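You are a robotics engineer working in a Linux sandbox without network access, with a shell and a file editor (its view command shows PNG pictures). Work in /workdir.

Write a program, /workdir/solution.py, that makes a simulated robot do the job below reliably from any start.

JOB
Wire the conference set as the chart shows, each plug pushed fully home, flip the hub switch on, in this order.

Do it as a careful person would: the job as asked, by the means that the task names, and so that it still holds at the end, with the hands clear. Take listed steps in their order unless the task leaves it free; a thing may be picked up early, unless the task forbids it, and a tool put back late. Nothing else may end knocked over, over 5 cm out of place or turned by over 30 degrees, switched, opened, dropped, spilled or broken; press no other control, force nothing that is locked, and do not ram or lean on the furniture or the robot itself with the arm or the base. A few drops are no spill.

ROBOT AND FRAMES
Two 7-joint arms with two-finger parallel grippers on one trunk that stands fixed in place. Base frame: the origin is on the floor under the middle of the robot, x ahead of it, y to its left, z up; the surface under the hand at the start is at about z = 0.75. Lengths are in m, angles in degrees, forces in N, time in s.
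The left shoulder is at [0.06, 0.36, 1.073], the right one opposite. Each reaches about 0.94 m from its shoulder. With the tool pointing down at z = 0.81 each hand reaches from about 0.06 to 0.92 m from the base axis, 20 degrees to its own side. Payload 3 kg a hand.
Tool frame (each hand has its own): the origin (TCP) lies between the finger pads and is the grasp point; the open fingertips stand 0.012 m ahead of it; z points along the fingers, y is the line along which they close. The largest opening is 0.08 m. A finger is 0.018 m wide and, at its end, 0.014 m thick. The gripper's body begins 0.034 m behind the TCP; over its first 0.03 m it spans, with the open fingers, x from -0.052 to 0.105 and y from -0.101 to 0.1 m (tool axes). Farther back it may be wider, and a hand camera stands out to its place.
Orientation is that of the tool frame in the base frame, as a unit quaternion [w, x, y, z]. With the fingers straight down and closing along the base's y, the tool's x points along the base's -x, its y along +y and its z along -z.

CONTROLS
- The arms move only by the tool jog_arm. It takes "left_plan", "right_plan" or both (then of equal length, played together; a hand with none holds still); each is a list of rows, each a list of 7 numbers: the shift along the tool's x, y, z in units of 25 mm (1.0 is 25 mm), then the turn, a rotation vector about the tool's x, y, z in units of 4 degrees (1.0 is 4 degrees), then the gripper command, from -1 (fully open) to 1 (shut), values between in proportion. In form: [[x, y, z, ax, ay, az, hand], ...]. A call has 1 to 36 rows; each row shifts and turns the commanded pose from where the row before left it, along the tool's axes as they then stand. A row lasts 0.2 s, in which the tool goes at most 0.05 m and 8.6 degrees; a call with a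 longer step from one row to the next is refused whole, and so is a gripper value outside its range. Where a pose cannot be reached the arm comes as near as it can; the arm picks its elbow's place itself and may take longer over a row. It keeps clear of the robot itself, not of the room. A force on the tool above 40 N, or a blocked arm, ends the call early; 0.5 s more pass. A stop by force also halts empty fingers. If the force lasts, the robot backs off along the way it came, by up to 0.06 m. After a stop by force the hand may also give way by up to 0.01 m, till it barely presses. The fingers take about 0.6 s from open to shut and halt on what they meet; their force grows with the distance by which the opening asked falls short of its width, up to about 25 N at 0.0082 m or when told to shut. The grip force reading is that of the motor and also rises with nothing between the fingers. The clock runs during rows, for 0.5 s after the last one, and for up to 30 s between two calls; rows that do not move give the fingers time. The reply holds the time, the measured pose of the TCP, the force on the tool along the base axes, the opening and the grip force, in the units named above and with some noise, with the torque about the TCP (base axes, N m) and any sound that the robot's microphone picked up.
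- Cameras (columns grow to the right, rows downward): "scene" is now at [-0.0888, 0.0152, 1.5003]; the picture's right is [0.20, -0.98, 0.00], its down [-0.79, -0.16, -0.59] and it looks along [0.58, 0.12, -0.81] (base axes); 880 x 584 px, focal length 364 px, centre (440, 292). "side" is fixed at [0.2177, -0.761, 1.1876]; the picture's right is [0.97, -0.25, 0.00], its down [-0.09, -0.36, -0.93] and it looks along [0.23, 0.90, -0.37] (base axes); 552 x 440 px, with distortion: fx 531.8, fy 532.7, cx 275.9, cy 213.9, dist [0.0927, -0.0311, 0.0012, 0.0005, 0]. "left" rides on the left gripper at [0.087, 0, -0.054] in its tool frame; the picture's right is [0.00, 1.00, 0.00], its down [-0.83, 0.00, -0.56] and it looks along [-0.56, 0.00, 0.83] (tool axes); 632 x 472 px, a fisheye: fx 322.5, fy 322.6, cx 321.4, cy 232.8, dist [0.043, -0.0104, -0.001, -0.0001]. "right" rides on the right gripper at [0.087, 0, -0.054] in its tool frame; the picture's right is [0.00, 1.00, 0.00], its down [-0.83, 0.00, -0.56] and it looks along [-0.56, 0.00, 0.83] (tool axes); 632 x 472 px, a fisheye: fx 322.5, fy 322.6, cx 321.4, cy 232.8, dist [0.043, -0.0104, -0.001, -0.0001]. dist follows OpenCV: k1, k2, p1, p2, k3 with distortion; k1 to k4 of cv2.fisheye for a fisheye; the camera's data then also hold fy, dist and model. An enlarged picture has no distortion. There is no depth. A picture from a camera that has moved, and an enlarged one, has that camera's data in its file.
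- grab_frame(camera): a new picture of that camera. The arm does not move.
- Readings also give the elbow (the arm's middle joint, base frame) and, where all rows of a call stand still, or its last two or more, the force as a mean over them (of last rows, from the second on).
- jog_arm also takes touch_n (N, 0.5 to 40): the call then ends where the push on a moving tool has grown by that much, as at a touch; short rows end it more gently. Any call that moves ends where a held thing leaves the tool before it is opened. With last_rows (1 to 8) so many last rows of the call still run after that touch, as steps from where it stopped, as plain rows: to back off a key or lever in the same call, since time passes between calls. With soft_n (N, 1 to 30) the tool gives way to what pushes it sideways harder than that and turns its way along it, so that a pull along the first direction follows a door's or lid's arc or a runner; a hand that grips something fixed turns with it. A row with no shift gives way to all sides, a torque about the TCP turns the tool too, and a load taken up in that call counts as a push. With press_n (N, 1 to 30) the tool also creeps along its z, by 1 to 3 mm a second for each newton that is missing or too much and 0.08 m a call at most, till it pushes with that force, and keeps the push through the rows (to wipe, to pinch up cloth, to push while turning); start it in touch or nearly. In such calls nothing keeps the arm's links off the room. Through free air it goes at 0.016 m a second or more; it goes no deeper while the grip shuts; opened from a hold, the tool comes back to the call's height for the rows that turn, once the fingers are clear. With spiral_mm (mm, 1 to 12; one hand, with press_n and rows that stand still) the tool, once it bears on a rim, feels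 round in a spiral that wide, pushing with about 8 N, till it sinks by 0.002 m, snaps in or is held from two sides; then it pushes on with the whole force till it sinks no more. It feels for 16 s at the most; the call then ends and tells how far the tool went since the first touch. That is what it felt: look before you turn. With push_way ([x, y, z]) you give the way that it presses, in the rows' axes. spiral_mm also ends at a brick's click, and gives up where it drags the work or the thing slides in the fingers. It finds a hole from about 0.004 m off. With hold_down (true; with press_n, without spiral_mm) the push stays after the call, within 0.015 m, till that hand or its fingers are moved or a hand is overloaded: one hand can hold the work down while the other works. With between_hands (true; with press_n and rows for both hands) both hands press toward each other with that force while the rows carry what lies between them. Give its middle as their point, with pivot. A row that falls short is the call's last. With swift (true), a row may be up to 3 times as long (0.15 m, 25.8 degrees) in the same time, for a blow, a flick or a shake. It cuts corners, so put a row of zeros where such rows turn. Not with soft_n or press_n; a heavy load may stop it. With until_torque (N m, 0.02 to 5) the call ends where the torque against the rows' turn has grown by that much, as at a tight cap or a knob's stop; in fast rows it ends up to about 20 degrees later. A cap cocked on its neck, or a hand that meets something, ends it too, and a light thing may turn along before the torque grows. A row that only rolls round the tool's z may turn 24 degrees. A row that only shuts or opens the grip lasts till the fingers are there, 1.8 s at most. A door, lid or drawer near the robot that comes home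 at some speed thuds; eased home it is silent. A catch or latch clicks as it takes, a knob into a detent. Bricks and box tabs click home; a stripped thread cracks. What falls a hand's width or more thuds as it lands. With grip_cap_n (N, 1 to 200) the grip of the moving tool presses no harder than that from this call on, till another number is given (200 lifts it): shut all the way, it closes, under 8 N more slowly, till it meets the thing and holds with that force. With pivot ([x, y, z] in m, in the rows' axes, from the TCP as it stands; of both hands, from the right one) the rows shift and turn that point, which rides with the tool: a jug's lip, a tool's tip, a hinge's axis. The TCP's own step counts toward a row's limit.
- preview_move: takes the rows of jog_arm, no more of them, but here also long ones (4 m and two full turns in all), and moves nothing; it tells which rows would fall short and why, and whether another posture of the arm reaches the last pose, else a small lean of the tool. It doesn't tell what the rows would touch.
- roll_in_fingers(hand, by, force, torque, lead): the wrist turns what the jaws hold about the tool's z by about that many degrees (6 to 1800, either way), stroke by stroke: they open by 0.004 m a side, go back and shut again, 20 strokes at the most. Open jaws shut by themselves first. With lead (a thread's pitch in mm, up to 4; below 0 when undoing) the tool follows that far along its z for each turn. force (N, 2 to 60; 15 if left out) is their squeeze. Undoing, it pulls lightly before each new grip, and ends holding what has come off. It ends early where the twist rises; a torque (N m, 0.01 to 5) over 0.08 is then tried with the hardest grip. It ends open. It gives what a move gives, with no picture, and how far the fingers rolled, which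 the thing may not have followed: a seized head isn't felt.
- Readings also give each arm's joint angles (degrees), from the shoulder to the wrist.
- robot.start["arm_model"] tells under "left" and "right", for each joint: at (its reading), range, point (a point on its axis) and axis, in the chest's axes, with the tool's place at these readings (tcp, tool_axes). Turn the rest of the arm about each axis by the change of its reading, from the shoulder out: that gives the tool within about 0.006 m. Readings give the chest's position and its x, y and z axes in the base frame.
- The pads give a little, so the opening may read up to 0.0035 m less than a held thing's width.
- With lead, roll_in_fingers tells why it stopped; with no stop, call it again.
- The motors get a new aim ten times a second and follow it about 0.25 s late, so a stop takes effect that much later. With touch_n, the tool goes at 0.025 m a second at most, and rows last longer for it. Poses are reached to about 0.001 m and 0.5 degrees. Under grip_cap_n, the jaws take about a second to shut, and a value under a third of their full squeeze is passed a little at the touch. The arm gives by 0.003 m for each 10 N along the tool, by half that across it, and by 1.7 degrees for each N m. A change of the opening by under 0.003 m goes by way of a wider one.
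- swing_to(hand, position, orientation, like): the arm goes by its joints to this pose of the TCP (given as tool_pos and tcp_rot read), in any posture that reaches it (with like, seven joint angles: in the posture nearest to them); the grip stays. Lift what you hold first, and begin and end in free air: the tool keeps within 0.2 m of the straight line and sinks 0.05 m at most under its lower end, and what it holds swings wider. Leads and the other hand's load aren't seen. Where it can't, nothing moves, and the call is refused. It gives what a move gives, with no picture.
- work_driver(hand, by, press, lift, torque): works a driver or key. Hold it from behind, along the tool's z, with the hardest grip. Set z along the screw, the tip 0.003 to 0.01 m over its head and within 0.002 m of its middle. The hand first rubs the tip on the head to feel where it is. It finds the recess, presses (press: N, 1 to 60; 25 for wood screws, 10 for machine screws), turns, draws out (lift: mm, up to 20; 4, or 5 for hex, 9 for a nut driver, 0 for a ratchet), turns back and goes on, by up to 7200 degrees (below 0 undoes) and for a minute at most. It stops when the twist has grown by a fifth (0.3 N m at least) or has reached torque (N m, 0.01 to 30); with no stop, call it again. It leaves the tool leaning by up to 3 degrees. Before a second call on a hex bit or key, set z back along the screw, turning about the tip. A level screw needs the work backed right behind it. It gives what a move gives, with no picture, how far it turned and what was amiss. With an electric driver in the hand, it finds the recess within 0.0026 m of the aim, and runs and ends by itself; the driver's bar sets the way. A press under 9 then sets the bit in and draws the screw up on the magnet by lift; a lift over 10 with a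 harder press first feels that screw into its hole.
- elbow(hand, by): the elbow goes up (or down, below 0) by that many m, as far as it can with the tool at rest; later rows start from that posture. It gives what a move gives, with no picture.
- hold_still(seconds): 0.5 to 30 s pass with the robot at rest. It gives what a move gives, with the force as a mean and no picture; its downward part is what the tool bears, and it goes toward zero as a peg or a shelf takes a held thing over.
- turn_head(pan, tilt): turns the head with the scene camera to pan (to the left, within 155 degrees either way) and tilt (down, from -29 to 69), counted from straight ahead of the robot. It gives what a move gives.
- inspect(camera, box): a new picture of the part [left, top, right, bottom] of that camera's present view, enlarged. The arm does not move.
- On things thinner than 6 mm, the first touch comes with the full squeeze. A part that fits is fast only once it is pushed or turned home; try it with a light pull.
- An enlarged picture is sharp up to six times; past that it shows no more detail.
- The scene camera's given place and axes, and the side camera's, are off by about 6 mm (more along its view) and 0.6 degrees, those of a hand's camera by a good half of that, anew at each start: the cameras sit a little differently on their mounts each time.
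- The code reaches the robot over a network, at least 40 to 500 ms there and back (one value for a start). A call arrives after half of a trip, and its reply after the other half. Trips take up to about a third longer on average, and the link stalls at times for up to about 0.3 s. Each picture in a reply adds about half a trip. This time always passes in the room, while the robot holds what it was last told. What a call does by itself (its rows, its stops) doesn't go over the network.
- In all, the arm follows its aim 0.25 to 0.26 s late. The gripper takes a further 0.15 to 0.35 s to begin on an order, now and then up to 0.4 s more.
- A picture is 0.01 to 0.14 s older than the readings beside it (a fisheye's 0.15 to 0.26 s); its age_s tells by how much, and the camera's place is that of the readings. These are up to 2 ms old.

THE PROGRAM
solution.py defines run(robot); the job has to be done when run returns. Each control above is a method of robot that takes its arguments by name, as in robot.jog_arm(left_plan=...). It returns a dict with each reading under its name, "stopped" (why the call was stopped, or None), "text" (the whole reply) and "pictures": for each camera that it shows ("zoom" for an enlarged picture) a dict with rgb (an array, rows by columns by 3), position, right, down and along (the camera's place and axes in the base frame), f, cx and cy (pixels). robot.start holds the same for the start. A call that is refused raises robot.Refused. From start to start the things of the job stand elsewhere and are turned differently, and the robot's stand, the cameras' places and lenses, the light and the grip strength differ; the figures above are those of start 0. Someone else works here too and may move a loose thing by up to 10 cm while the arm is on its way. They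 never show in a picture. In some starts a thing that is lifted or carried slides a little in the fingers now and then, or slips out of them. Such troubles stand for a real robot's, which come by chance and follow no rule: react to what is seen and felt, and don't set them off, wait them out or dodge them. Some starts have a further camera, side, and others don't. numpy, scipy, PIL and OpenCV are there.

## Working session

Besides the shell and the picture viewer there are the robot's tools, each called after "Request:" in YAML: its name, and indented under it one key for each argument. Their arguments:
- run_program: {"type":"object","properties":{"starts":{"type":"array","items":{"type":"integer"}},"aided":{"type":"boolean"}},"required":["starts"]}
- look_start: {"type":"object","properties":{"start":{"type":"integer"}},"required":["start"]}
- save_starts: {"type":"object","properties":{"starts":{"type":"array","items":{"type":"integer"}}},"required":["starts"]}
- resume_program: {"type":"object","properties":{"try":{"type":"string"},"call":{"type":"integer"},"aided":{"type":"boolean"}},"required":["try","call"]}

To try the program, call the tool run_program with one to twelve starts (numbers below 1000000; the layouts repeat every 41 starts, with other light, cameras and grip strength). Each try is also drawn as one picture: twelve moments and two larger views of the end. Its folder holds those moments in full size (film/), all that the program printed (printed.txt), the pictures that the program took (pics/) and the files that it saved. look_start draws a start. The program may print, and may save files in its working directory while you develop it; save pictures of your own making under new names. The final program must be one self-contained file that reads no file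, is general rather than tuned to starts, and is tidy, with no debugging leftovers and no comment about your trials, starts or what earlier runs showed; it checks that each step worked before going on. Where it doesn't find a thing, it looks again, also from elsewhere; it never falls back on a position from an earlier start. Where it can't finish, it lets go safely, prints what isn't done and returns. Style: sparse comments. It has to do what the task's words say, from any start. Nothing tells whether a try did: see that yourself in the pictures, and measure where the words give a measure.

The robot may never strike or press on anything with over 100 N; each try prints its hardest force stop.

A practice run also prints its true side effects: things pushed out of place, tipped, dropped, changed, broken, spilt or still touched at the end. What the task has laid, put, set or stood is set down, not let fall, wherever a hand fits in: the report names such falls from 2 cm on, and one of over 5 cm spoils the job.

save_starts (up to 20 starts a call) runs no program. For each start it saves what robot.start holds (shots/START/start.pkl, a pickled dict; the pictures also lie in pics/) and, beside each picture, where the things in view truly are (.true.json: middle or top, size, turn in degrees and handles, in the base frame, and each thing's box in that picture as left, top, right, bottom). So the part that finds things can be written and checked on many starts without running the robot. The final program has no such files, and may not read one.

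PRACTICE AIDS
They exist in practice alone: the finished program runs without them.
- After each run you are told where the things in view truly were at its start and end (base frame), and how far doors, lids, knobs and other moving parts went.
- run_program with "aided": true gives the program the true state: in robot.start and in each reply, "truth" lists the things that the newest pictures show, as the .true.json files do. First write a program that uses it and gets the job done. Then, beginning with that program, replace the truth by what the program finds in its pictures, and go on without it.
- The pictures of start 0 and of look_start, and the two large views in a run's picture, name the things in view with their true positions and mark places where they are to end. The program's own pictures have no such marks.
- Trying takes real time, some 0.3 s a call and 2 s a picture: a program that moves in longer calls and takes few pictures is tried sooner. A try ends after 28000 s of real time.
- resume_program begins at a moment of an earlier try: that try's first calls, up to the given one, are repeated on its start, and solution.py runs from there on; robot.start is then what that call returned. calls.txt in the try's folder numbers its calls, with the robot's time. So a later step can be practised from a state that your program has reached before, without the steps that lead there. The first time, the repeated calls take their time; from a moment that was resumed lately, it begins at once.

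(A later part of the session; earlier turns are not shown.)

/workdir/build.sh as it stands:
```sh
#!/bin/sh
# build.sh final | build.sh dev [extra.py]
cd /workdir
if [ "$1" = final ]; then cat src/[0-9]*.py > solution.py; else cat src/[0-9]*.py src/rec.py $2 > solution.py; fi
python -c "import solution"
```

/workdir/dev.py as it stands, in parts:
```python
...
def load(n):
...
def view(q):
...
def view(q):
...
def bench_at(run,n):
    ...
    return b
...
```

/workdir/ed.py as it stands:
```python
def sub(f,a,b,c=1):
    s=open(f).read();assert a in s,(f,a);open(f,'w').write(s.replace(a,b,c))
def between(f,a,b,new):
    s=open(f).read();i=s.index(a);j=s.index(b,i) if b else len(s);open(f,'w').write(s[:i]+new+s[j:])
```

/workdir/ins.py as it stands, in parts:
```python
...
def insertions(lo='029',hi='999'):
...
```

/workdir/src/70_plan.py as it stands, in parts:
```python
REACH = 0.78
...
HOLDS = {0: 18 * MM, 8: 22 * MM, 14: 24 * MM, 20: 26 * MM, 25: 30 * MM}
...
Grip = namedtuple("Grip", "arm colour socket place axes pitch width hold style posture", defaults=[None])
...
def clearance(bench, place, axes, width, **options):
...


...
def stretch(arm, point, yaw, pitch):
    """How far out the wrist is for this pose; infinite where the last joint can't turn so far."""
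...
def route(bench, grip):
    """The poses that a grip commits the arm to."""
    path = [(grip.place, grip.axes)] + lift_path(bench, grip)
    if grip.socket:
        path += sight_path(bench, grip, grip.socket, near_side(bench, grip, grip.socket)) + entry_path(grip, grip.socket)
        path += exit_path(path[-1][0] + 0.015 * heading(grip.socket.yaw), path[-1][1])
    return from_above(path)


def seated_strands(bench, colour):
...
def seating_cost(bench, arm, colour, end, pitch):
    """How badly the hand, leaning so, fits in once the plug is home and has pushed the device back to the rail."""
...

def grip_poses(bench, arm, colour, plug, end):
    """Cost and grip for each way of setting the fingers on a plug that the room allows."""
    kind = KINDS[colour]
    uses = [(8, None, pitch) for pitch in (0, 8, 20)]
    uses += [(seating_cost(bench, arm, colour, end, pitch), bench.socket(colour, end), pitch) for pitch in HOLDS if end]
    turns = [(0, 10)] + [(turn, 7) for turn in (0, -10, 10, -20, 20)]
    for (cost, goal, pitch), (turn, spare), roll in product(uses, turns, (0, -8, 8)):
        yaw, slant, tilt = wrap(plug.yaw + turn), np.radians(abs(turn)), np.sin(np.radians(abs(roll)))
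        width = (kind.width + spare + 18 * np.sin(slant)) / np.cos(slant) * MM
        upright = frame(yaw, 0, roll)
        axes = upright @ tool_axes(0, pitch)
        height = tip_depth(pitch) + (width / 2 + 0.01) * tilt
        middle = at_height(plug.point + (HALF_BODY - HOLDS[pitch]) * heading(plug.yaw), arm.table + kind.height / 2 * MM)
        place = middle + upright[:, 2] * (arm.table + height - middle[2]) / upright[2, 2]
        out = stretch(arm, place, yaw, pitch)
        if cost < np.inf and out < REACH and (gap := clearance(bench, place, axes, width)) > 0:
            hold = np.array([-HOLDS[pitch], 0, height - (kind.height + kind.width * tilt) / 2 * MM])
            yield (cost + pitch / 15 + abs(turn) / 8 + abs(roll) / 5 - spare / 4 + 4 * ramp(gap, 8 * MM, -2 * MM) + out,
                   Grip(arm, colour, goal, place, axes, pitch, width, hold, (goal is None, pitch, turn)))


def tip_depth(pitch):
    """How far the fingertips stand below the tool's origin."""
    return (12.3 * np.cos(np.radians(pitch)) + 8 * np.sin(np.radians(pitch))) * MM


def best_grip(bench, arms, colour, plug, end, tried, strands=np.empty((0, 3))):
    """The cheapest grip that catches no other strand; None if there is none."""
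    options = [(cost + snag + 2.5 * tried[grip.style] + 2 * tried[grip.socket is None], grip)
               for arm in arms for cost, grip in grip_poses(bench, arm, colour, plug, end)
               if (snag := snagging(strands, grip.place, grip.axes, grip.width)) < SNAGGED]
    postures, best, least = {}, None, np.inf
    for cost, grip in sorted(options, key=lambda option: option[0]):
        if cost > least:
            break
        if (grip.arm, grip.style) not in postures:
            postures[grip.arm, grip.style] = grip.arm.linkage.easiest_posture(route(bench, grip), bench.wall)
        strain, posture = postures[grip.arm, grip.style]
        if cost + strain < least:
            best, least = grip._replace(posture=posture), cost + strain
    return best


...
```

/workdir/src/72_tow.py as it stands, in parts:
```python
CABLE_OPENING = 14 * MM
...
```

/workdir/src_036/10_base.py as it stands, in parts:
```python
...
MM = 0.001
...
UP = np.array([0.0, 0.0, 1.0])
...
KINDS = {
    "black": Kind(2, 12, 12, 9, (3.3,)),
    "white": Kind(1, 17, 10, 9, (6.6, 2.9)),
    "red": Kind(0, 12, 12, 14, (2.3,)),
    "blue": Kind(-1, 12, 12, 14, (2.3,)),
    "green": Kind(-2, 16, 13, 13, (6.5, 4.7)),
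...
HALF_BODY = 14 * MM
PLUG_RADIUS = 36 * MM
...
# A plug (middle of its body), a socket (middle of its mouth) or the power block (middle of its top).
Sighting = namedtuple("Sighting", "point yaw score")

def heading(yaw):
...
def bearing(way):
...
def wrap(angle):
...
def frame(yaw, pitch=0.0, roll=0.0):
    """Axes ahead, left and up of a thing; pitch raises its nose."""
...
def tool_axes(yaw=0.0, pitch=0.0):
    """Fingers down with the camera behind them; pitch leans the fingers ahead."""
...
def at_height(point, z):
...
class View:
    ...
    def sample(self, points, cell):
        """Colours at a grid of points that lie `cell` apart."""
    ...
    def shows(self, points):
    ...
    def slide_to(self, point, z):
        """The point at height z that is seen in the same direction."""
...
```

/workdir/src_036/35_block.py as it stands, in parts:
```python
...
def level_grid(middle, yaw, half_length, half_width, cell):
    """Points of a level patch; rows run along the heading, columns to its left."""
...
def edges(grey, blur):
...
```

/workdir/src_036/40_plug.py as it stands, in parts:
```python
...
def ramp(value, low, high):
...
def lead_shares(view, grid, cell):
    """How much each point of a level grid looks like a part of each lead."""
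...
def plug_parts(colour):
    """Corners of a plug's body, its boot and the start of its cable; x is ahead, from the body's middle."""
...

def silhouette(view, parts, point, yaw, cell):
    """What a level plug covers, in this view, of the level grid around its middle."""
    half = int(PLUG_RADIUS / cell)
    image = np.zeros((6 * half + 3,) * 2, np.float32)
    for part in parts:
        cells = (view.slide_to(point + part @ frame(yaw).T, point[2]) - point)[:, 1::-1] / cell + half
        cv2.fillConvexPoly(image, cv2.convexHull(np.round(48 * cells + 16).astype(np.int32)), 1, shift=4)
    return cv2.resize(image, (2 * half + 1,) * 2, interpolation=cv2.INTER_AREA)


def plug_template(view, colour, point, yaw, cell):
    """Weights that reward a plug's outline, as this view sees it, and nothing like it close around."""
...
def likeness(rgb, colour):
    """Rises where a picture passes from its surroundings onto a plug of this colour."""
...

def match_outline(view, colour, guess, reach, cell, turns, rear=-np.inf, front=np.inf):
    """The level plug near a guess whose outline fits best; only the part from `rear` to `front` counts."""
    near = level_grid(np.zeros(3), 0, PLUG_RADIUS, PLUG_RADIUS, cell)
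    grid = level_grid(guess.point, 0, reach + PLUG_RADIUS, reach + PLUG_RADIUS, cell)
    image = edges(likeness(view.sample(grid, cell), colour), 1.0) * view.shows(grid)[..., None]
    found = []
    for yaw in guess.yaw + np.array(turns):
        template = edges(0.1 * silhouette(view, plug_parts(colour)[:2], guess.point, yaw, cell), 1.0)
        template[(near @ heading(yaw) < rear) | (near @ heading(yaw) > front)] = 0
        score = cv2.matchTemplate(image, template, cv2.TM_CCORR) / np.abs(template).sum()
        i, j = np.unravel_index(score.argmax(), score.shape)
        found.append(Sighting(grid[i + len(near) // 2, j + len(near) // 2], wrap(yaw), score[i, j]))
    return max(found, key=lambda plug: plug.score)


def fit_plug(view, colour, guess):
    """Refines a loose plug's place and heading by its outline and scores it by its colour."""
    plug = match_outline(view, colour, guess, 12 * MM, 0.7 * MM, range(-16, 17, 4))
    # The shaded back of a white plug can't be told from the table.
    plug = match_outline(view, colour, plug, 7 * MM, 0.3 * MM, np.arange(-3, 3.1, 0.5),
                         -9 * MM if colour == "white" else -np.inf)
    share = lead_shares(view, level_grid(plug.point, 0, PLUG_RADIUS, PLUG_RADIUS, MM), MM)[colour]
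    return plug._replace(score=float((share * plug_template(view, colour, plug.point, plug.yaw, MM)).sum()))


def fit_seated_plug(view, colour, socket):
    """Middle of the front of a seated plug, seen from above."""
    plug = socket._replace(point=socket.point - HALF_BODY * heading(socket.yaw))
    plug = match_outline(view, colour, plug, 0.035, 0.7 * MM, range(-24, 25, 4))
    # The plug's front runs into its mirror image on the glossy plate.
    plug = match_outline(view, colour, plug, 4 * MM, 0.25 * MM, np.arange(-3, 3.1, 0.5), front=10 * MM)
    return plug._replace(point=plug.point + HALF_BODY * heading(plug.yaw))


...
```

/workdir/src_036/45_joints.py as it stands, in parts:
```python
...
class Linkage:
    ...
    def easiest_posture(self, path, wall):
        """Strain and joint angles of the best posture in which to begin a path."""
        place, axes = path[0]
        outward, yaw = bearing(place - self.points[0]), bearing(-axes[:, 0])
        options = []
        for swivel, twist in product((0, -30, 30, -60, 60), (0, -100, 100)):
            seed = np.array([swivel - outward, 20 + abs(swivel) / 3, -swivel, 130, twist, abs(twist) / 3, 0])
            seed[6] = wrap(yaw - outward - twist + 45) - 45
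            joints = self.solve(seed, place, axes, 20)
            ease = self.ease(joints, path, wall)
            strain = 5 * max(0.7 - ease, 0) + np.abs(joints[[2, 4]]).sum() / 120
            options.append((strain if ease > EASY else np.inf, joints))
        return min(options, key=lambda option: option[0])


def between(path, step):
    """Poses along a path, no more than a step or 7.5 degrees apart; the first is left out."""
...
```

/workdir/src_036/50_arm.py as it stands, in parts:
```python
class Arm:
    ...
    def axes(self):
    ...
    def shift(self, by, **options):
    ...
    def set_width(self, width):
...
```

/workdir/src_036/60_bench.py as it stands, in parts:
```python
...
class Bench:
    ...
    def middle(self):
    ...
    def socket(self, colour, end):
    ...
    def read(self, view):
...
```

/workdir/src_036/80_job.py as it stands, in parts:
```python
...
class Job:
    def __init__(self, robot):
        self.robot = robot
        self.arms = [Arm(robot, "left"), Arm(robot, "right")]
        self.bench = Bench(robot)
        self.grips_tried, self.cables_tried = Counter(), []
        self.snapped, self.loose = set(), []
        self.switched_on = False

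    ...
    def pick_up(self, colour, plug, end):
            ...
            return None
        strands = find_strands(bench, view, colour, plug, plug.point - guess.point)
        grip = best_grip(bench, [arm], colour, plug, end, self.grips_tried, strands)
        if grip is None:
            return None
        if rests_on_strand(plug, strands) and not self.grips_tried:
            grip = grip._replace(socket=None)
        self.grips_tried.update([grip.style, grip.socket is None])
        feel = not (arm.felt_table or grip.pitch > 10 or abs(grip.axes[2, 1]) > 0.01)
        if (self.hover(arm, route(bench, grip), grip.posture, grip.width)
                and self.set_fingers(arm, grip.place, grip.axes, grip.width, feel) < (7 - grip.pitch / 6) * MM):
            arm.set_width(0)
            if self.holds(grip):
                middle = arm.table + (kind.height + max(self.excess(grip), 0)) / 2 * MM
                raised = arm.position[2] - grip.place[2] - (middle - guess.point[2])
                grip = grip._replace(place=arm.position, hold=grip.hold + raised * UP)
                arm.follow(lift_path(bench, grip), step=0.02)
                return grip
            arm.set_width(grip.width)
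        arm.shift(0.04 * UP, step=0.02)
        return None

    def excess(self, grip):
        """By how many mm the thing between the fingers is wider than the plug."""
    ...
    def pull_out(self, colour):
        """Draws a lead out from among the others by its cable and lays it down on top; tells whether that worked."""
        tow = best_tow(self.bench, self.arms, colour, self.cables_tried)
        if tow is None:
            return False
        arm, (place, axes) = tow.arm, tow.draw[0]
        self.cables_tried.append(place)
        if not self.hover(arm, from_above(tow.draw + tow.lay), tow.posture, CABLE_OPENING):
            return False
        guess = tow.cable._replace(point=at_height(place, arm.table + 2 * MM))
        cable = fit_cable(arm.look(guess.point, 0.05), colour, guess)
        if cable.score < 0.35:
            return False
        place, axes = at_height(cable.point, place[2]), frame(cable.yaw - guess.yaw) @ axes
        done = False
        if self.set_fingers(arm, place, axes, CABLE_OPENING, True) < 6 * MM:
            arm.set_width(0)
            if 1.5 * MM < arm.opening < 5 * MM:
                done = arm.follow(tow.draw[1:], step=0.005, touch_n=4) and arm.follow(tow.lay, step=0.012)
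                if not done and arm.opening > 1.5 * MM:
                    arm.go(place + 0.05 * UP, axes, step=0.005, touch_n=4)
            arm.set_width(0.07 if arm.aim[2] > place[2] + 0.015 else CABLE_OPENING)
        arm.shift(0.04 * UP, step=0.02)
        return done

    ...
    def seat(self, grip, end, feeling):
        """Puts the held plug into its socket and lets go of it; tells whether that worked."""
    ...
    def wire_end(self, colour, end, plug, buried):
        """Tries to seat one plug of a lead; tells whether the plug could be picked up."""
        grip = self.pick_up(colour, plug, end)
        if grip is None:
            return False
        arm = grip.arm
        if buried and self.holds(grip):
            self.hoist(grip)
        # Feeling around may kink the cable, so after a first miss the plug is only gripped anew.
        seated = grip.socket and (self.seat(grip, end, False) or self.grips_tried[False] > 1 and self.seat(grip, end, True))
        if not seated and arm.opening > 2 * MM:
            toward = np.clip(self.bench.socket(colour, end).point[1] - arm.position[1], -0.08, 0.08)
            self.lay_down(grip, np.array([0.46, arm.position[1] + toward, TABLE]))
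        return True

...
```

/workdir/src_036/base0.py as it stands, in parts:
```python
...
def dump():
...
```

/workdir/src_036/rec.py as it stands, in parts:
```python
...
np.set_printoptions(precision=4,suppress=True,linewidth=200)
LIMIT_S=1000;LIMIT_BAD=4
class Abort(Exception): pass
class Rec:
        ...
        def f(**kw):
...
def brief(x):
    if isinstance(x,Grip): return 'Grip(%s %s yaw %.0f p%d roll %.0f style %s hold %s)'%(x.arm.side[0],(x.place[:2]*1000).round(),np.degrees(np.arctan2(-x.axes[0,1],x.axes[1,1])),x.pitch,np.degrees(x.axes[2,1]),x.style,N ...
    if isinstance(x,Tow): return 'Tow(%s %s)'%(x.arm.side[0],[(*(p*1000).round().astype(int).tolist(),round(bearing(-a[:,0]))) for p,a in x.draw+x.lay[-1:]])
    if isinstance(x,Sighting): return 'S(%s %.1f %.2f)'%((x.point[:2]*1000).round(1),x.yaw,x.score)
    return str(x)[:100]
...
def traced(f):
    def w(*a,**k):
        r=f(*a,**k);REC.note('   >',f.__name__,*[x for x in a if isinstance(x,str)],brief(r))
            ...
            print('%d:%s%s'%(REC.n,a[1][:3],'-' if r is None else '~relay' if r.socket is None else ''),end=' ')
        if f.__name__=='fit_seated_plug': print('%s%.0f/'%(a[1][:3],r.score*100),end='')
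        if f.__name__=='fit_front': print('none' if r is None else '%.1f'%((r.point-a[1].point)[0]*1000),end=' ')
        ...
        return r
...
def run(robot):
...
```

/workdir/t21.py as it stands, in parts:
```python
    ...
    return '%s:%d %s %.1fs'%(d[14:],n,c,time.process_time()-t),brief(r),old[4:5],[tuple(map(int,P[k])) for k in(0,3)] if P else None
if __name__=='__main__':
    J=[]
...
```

```bash
cd /workdir && python - <<'E'
from ed import *
sub('src/45_joints.py','''        outward, yaw = bearing(place - self.points[0]), bearing(-axes[:, 0])
''','''        outward, yaw = np.sign(self.points[0, 1]) * np.array([bearing(place - self.points[0]), bearing(-axes[:, 0])])
''')
sub('src/10_base.py','Sighting = namedtuple("Sighting", "point yaw score")','Sighting = namedtuple("Sighting", "point yaw score tilt", defaults=[0])')
# tilt
sub('src/40_plug.py','''def silhouette(view, parts, point, yaw, cell):
    """What a level plug covers, in this view, of the level grid around its middle."""''','''def raised_by(tilt):
    """How far a tilt lifts the middle of a plug that lies on the table."""
    return (HALF_BODY - 3 * MM) * abs(np.sin(np.radians(tilt))) * UP


def silhouette(view, parts, point, yaw, cell, tilt=0):
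    """What a plug covers, in this view, of the level grid around the middle that it has when it lies level."""''')
sub('src/40_plug.py','''        cells = (view.slide_to(point + part @ frame(yaw).T, point[2]) - point)[:, 1::-1] / cell + half
''','''        corners = point + raised_by(tilt) + part @ frame(yaw, tilt).T
        cells = (view.slide_to(corners, point[2]) - point)[:, 1::-1] / cell + half
''')
between('src/40_plug.py','def match_outline','def fit_seated_plug','''def match_outline(view, colour, guess, reach, cell, turns, tilts=(0,), rear=-np.inf, front=np.inf):
    """The plug near a guess whose outline fits best; only the part from `rear` to `front` counts."""
    near = level_grid(np.zeros(3), 0, PLUG_RADIUS, PLUG_RADIUS, cell)
    grid = level_grid(guess.point, 0, reach + PLUG_RADIUS, reach + PLUG_RADIUS, cell)
    image = edges(likeness(view.sample(grid, cell), colour), 1.0) * view.shows(grid)[..., None]
    found = []
    for yaw, tilt in product(guess.yaw + np.array(turns), tilts):
        template = edges(0.1 * silhouette(view, plug_parts(colour)[:2], guess.point, yaw, cell, tilt), 1.0)
        template[(near @ heading(yaw) < rear) | (near @ heading(yaw) > front)] = 0
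        score = cv2.matchTemplate(image, template, cv2.TM_CCORR) / np.abs(template).sum()
        i, j = np.unravel_index(score.argmax(), score.shape)
        found.append(Sighting(grid[i + len(near) // 2, j + len(near) // 2], wrap(yaw), score[i, j], tilt))
    return max(found, key=lambda plug: plug.score)


def fit_plug(view, colour, guess):
    """Refines a loose plug's place, heading and tilt by its outline and scores it by its colour."""
    rough = match_outline(view, colour, guess, 12 * MM, 0.7 * MM, range(-16, 17, 4))
    # The shaded back of a white plug can't be told from the table.
    fine, rear = np.arange(-3, 3.1, 0.5), -9 * MM if colour == "white" else -np.inf
    plug = match_outline(view, colour, rough, 7 * MM, 0.3 * MM, fine, rear=rear)
    tilted = match_outline(view, colour, plug, 7 * MM, 0.3 * MM, (-1, 0, 1), range(-20, 21, 2), rear)
    if abs(tilted.tilt) > 5 and tilted.score > 1.12 * plug.score:
        plug = match_outline(view, colour, tilted, 3 * MM, 0.3 * MM, fine, [tilted.tilt], rear)
    share = lead_shares(view, level_grid(plug.point, 0, PLUG_RADIUS, PLUG_RADIUS, MM), MM)[colour]
    return plug._replace(score=float((share * plug_template(view, colour, plug.point, plug.yaw, MM)).sum()))


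''')
E
OMP_NUM_THREADS=1 python t21.py 036_start8 | sed 's/, /,/g'
cat > t20.py <<'E'
from dev import *
from ins import insertions
from multiprocessing import Pool
def job(run):
    L={q['n']:q for q in load(run)};o=[]
    for i in insertions():
        if i['run']!=run: continue
        q=L[i['n']];v=view(q);c=i['c']
        g=Sighting(np.array([i['fit'][0]*MM,i['fit'][1]*MM,0.75+KINDS[c].height/2*MM]),i['fit'][2],0)
        r=[]
        for rear in (-np.inf,-9*MM)[:1+(c=='white')]:
            p=match_outline(v,c,g,7*MM,0.3*MM,(-1,0,1),rear=rear);t=match_outline(v,c,g,7*MM,0.3*MM,(-1,0,1),range(-20,21,2),rear)
            r+=[t.tilt,round(float(t.score/p.score),2),round(float(t.score-p.score),3)]
        o.append((run[5:].replace('_start','/'),i['n'],c,i['p'],i['roll'],i['res'],*r))
    return o
if __name__=='__main__':
    cv2.setNumThreads(1)
    R=sum(Pool(4).map(job,sorted({i['run'] for i in insertions()})),[]);pickle.dump(R,open('v/tilt.pkl','wb'))
    for r in sorted(R,key=lambda r:r[2]):
        if r[5] in('miss','boot') and r[4]==0 or abs(r[6])>5 and r[7]>1.05 or abs(r[-3])>5 and r[-2]>1.05: print(*r)
E
OMP_NUM_THREADS=1 python t20.py
```

```text
84:157 blue 3.0s r [(263,94,141),(510,-171,75),(284,-110,75)] r [(263,94,141),(510,-171,75)]
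84:193 blue 0.5s l [(266,-100,-104),(510,-186,-90),(276,-186,-90)] l [(266,-100,-104),(510,-186,-90)]
85:141 blue 3.9s r [(270,172,83),(510,-206,60),(305,-88,60)] r [(302,207,20),(510,-161,60)]
87:135 blue 3.6s l [(288,47,16),(490,-184,-45),(291,-383,-45)] l [(298,51,23),(490,-169,-45)]
88:61 blue 1.7s r [(310,232,139),(490,240,135),(286,36,135)] r [(311,232,140),(490,240,135)]
88:121 blue 0.6s r [(408,197,84),(480,75,0),(434,75,0)] r [(408,197,84),(480,75,0)]
88:152 black 2.4s r [(267,369,2),(490,225,60),(249,364,60)] r [(267,369,2),(490,225,60)]
88:212 black 0.3s r [(334,245,102),(464,195,150),(425,217,150)] 
 None
88:213 black 0.3s r [(334,248,100),(449,201,135),(415,235,135)] 
 None
030/86 60 black 0 0 first 8 1.06 0.014
035/101 103 black 0 0 boot -4 1.01 0.004
035/101 138 black 8 0 miss -10 1.02 0.006
035/101 161 black 14 0 miss 0 1.0 0.0
035/98 112 black 0 0 first 8 1.06 0.018
036/100 214 black 0 0 boot -20 1.03 0.007
036/87 62 black 0 0 first 8 1.06 0.017
030/86 184 blue 25 0 miss 2 1.01 0.006
030/86 244 blue 0 0 miss 6 1.06 0.049
035/101 64 blue 25 0 boot 0 1.0 0.0
035/89 227 blue 0 0 boot 0 1.0 0.0
035/89 249 blue 8 0 boot 0 1.0 0.0
036/100 80 blue 25 0 miss -16 1.23 0.125
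036/100 121 blue 25 0 miss -16 1.19 0.108
033/127 125 green 0 0 boot -2 1.0 0.002
036/88 14 red 8 0 boot 0 1.0 0.0
033/93 169 white 25 0 miss 0 1.0 0.0 -2 1.01 0.004
034/134 198 white 20 0 second -8 1.42 0.252 -12 1.06 0.051
035/89 125 white 0 0 boot 0 1.0 0.0 2 1.01 0.006
036/100 268 white 0 8 boot -6 1.06 0.05 0 1.0 0.0
```

```bash
cd /workdir && python - <<'E'
from ed import *
between('src/40_plug.py','    rough = match_outline(view, colour, guess, 12','    share = lead_shares(view, level_grid(plug.point, 0, PLUG_RADIUS','''    plug = match_outline(view, colour, guess, 12 * MM, 0.7 * MM, range(-16, 17, 4))
    level, tilted = (match_outline(view, colour, plug, 7 * MM, 0.3 * MM, range(-2, 3), tilts)
                     for tilts in ([0], np.r_[-20:-5:2, 6:21:2]))
    # The shaded back of a white plug can't be told from the table.
    plug = match_outline(view, colour, plug, 7 * MM, 0.3 * MM, np.arange(-3, 3.1, 0.5),
                         [tilted.tilt if tilted.score > level.score + 0.04 else 0], -9 * MM if colour == "white" else -np.inf)
''')
between('src/70_plan.py','def grip_poses','def best_grip','''def grip_poses(bench, arm, colour, plug, end):
    """Cost and grip for each way of setting the fingers on a plug that the room allows."""
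    kind = KINDS[colour]
    uses = [(8, None, pitch) for pitch in (0, 8, 20)]
    uses += [(seating_cost(bench, arm, colour, end, pitch), bench.socket(colour, end), pitch) for pitch in HOLDS if end]
    turns = [(0, 10)] + [(turn, 7) for turn in (0, -10, 10, -20, 20)]
    for (cost, goal, pitch), (turn, spare), roll in product(uses, turns, (0, -8, 8)):
        # Rolled fingers don't square a flat plug, so it would jam.
        if cost == np.inf or pitch + plug.tilt > max(HOLDS) or roll and goal and len(kind.hole) == 2:
            continue
        yaw, slant, cant = wrap(plug.yaw + turn), np.radians(abs(turn)), np.sin(np.radians(abs(roll)))
        width = (kind.width + spare + 18 * np.sin(slant)) / np.cos(slant) * MM
        upright = frame(yaw, plug.tilt, roll)
        axes = upright @ tool_axes(0, pitch)
        middle = (at_height(plug.point, arm.table + kind.height / 2 * MM) + raised_by(plug.tilt)
                  + (HALF_BODY - HOLDS[pitch]) * frame(plug.yaw, plug.tilt)[:, 0])
        above = (arm.table + tip_depth(pitch + plug.tilt) + (width / 2 + 0.01) * cant - middle[2]) / upright[2, 2]
        place = middle + above * upright[:, 2]
        out = stretch(arm, place, yaw, pitch + plug.tilt)
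        if out < REACH and (gap := clearance(bench, place, axes, width)) > 0:
            hold = np.array([-HOLDS[pitch], 0, above - kind.width / 2 * MM * cant])
            yield (cost + pitch / 15 + abs(turn) / 8 + abs(roll) / 4 - spare / 4 + 4 * ramp(gap, 8 * MM, -2 * MM) + out,
                   Grip(arm, colour, goal, place, axes, pitch, width, hold, (goal is None, pitch, turn)))


def tip_depth(pitch):
    """How far the fingertips stand below the tool's origin."""
    return (12.3 * np.cos(np.radians(pitch)) + 8 * abs(np.sin(np.radians(pitch)))) * MM


''')
J='src/80_job.py'
sub(J,'feel = not (arm.felt_table or grip.pitch > 10 or abs(grip.axes[2, 1]) > 0.01)','feel = not (arm.felt_table or plug.tilt or grip.pitch > 10 or abs(grip.axes[2, 1]) > 0.01)')
sub(J,'''            arm.set_width(grip.width)
        arm.shift(0.04 * UP, step=0.02)
        return None

''','''        self.release(arm, grip.width)
        return None

    def release(self, arm, width):
        """Opens a little, and wide once over the other strands, so that nothing stays caught between the fingers."""
        if arm.width == 0:
            arm.set_width(width)
            arm.shift(0.02 * UP, step=0.01)
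            arm.set_width(0.055)
        arm.shift(0.03 * UP, step=0.02)

''')
sub(J,'''        arm.set_width(grip.width)
        arm.shift(0.04 * UP, step=0.02)

    def pull_out''','''        self.release(arm, grip.width)

    def pull_out''')
sub(J,'''            arm.set_width(0.07 if arm.aim[2] > place[2] + 0.015 else CABLE_OPENING)
        arm.shift(0.04 * UP, step=0.02)
''','''            if arm.aim[2] > place[2] + 0.015:
                arm.set_width(0.07)
        self.release(arm, CABLE_OPENING)
''')
sub(J,'''        seated = grip.socket and (self.seat(grip, end, False) or self.grips_tried[False] > 1 and self.seat(grip, end, True))
        if not seated and arm.opening > 2 * MM:
''','''        if grip.socket:
            if self.seat(grip, end, False) or (colour, end) in self.missed and self.seat(grip, end, True):
                return True
            self.missed.add((colour, end))
        if arm.opening > 2 * MM:
''')
sub(J,'self.snapped, self.loose = set(), []','self.snapped, self.missed, self.loose = set(), set(), []')
E
cat > t22.py <<'E'
exec(open('t2.py').read().split("if __name__")[0])
d=glob.glob('runs/036_start100*')[0];L={q['n']:q for q in load(d)}
for n,nb in((80,76),(121,117)):
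    b=bench_at('036_start100',nb);v=view(L[n])
    g=min(b.loose['blue'],key=lambda p:p.point[1]);g=g._replace(point=at_height(g.point,0.756))
    t=time.time();p=fit_plug(v,'blue',g);print(p,time.time()-t)
    G=best_grip(b,arms,'blue',p,'device',Counter());print(G.arm.side,G.place,G.pitch,G.hold,G.axes[:,2])
E
python t22.py
```

```text
Sighting(point=array([ 0.4688, -0.0249,  0.756 ]), yaw=np.float64(-34.0), score=0.5844175815582275, tilt=np.int64(-18)) 0.48230671882629395
left [ 0.4559 -0.0162  0.7632] 25 [-0.03    0.     -0.0012] [ 0.101  -0.0681 -0.9925]
Sighting(point=array([ 0.4901, -0.209 ,  0.756 ]), yaw=np.float64(-43.0), score=0.5815229415893555, tilt=np.int64(-18)) 0.47742128372192383
left [ 0.4787 -0.1983  0.7632] 25 [-0.03    0.     -0.0012] [ 0.0891 -0.0831 -0.9925]
```

```bash
cd /workdir && python - <<'E'
from ed import *
J='src/80_job.py'
sub(J,'''            arm.set_width(0.055)
''','''            if clearance(self.bench, arm.aim, arm.aim_axes, 0.055) > 0:
                arm.set_width(0.055)
''')
sub('src/rec.py','LIMIT_S=1000;LIMIT_BAD=4','LIMIT_S=1300;LIMIT_BAD=7')
sub('src/rec.py',"return 'S(%s %.1f %.2f)'%((x.point[:2]*1000).round(1),x.yaw,x.score)","return 'S(%s %.1f %.2f%s)'%((x.point[:2]*1000).round(1),x.yaw,x.score,' tilt %d'%x.tilt if x.tilt else '')")
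sub('src/rec.py',"        if f.__name__=='fit_seated_plug'","        if f.__name__=='fit_plug' and r.tilt: print('tilt%d'%r.tilt,end=' ')\n        if f.__name__=='fit_seated_plug'")
E
./build.sh dev
```

```text
(no output)
```

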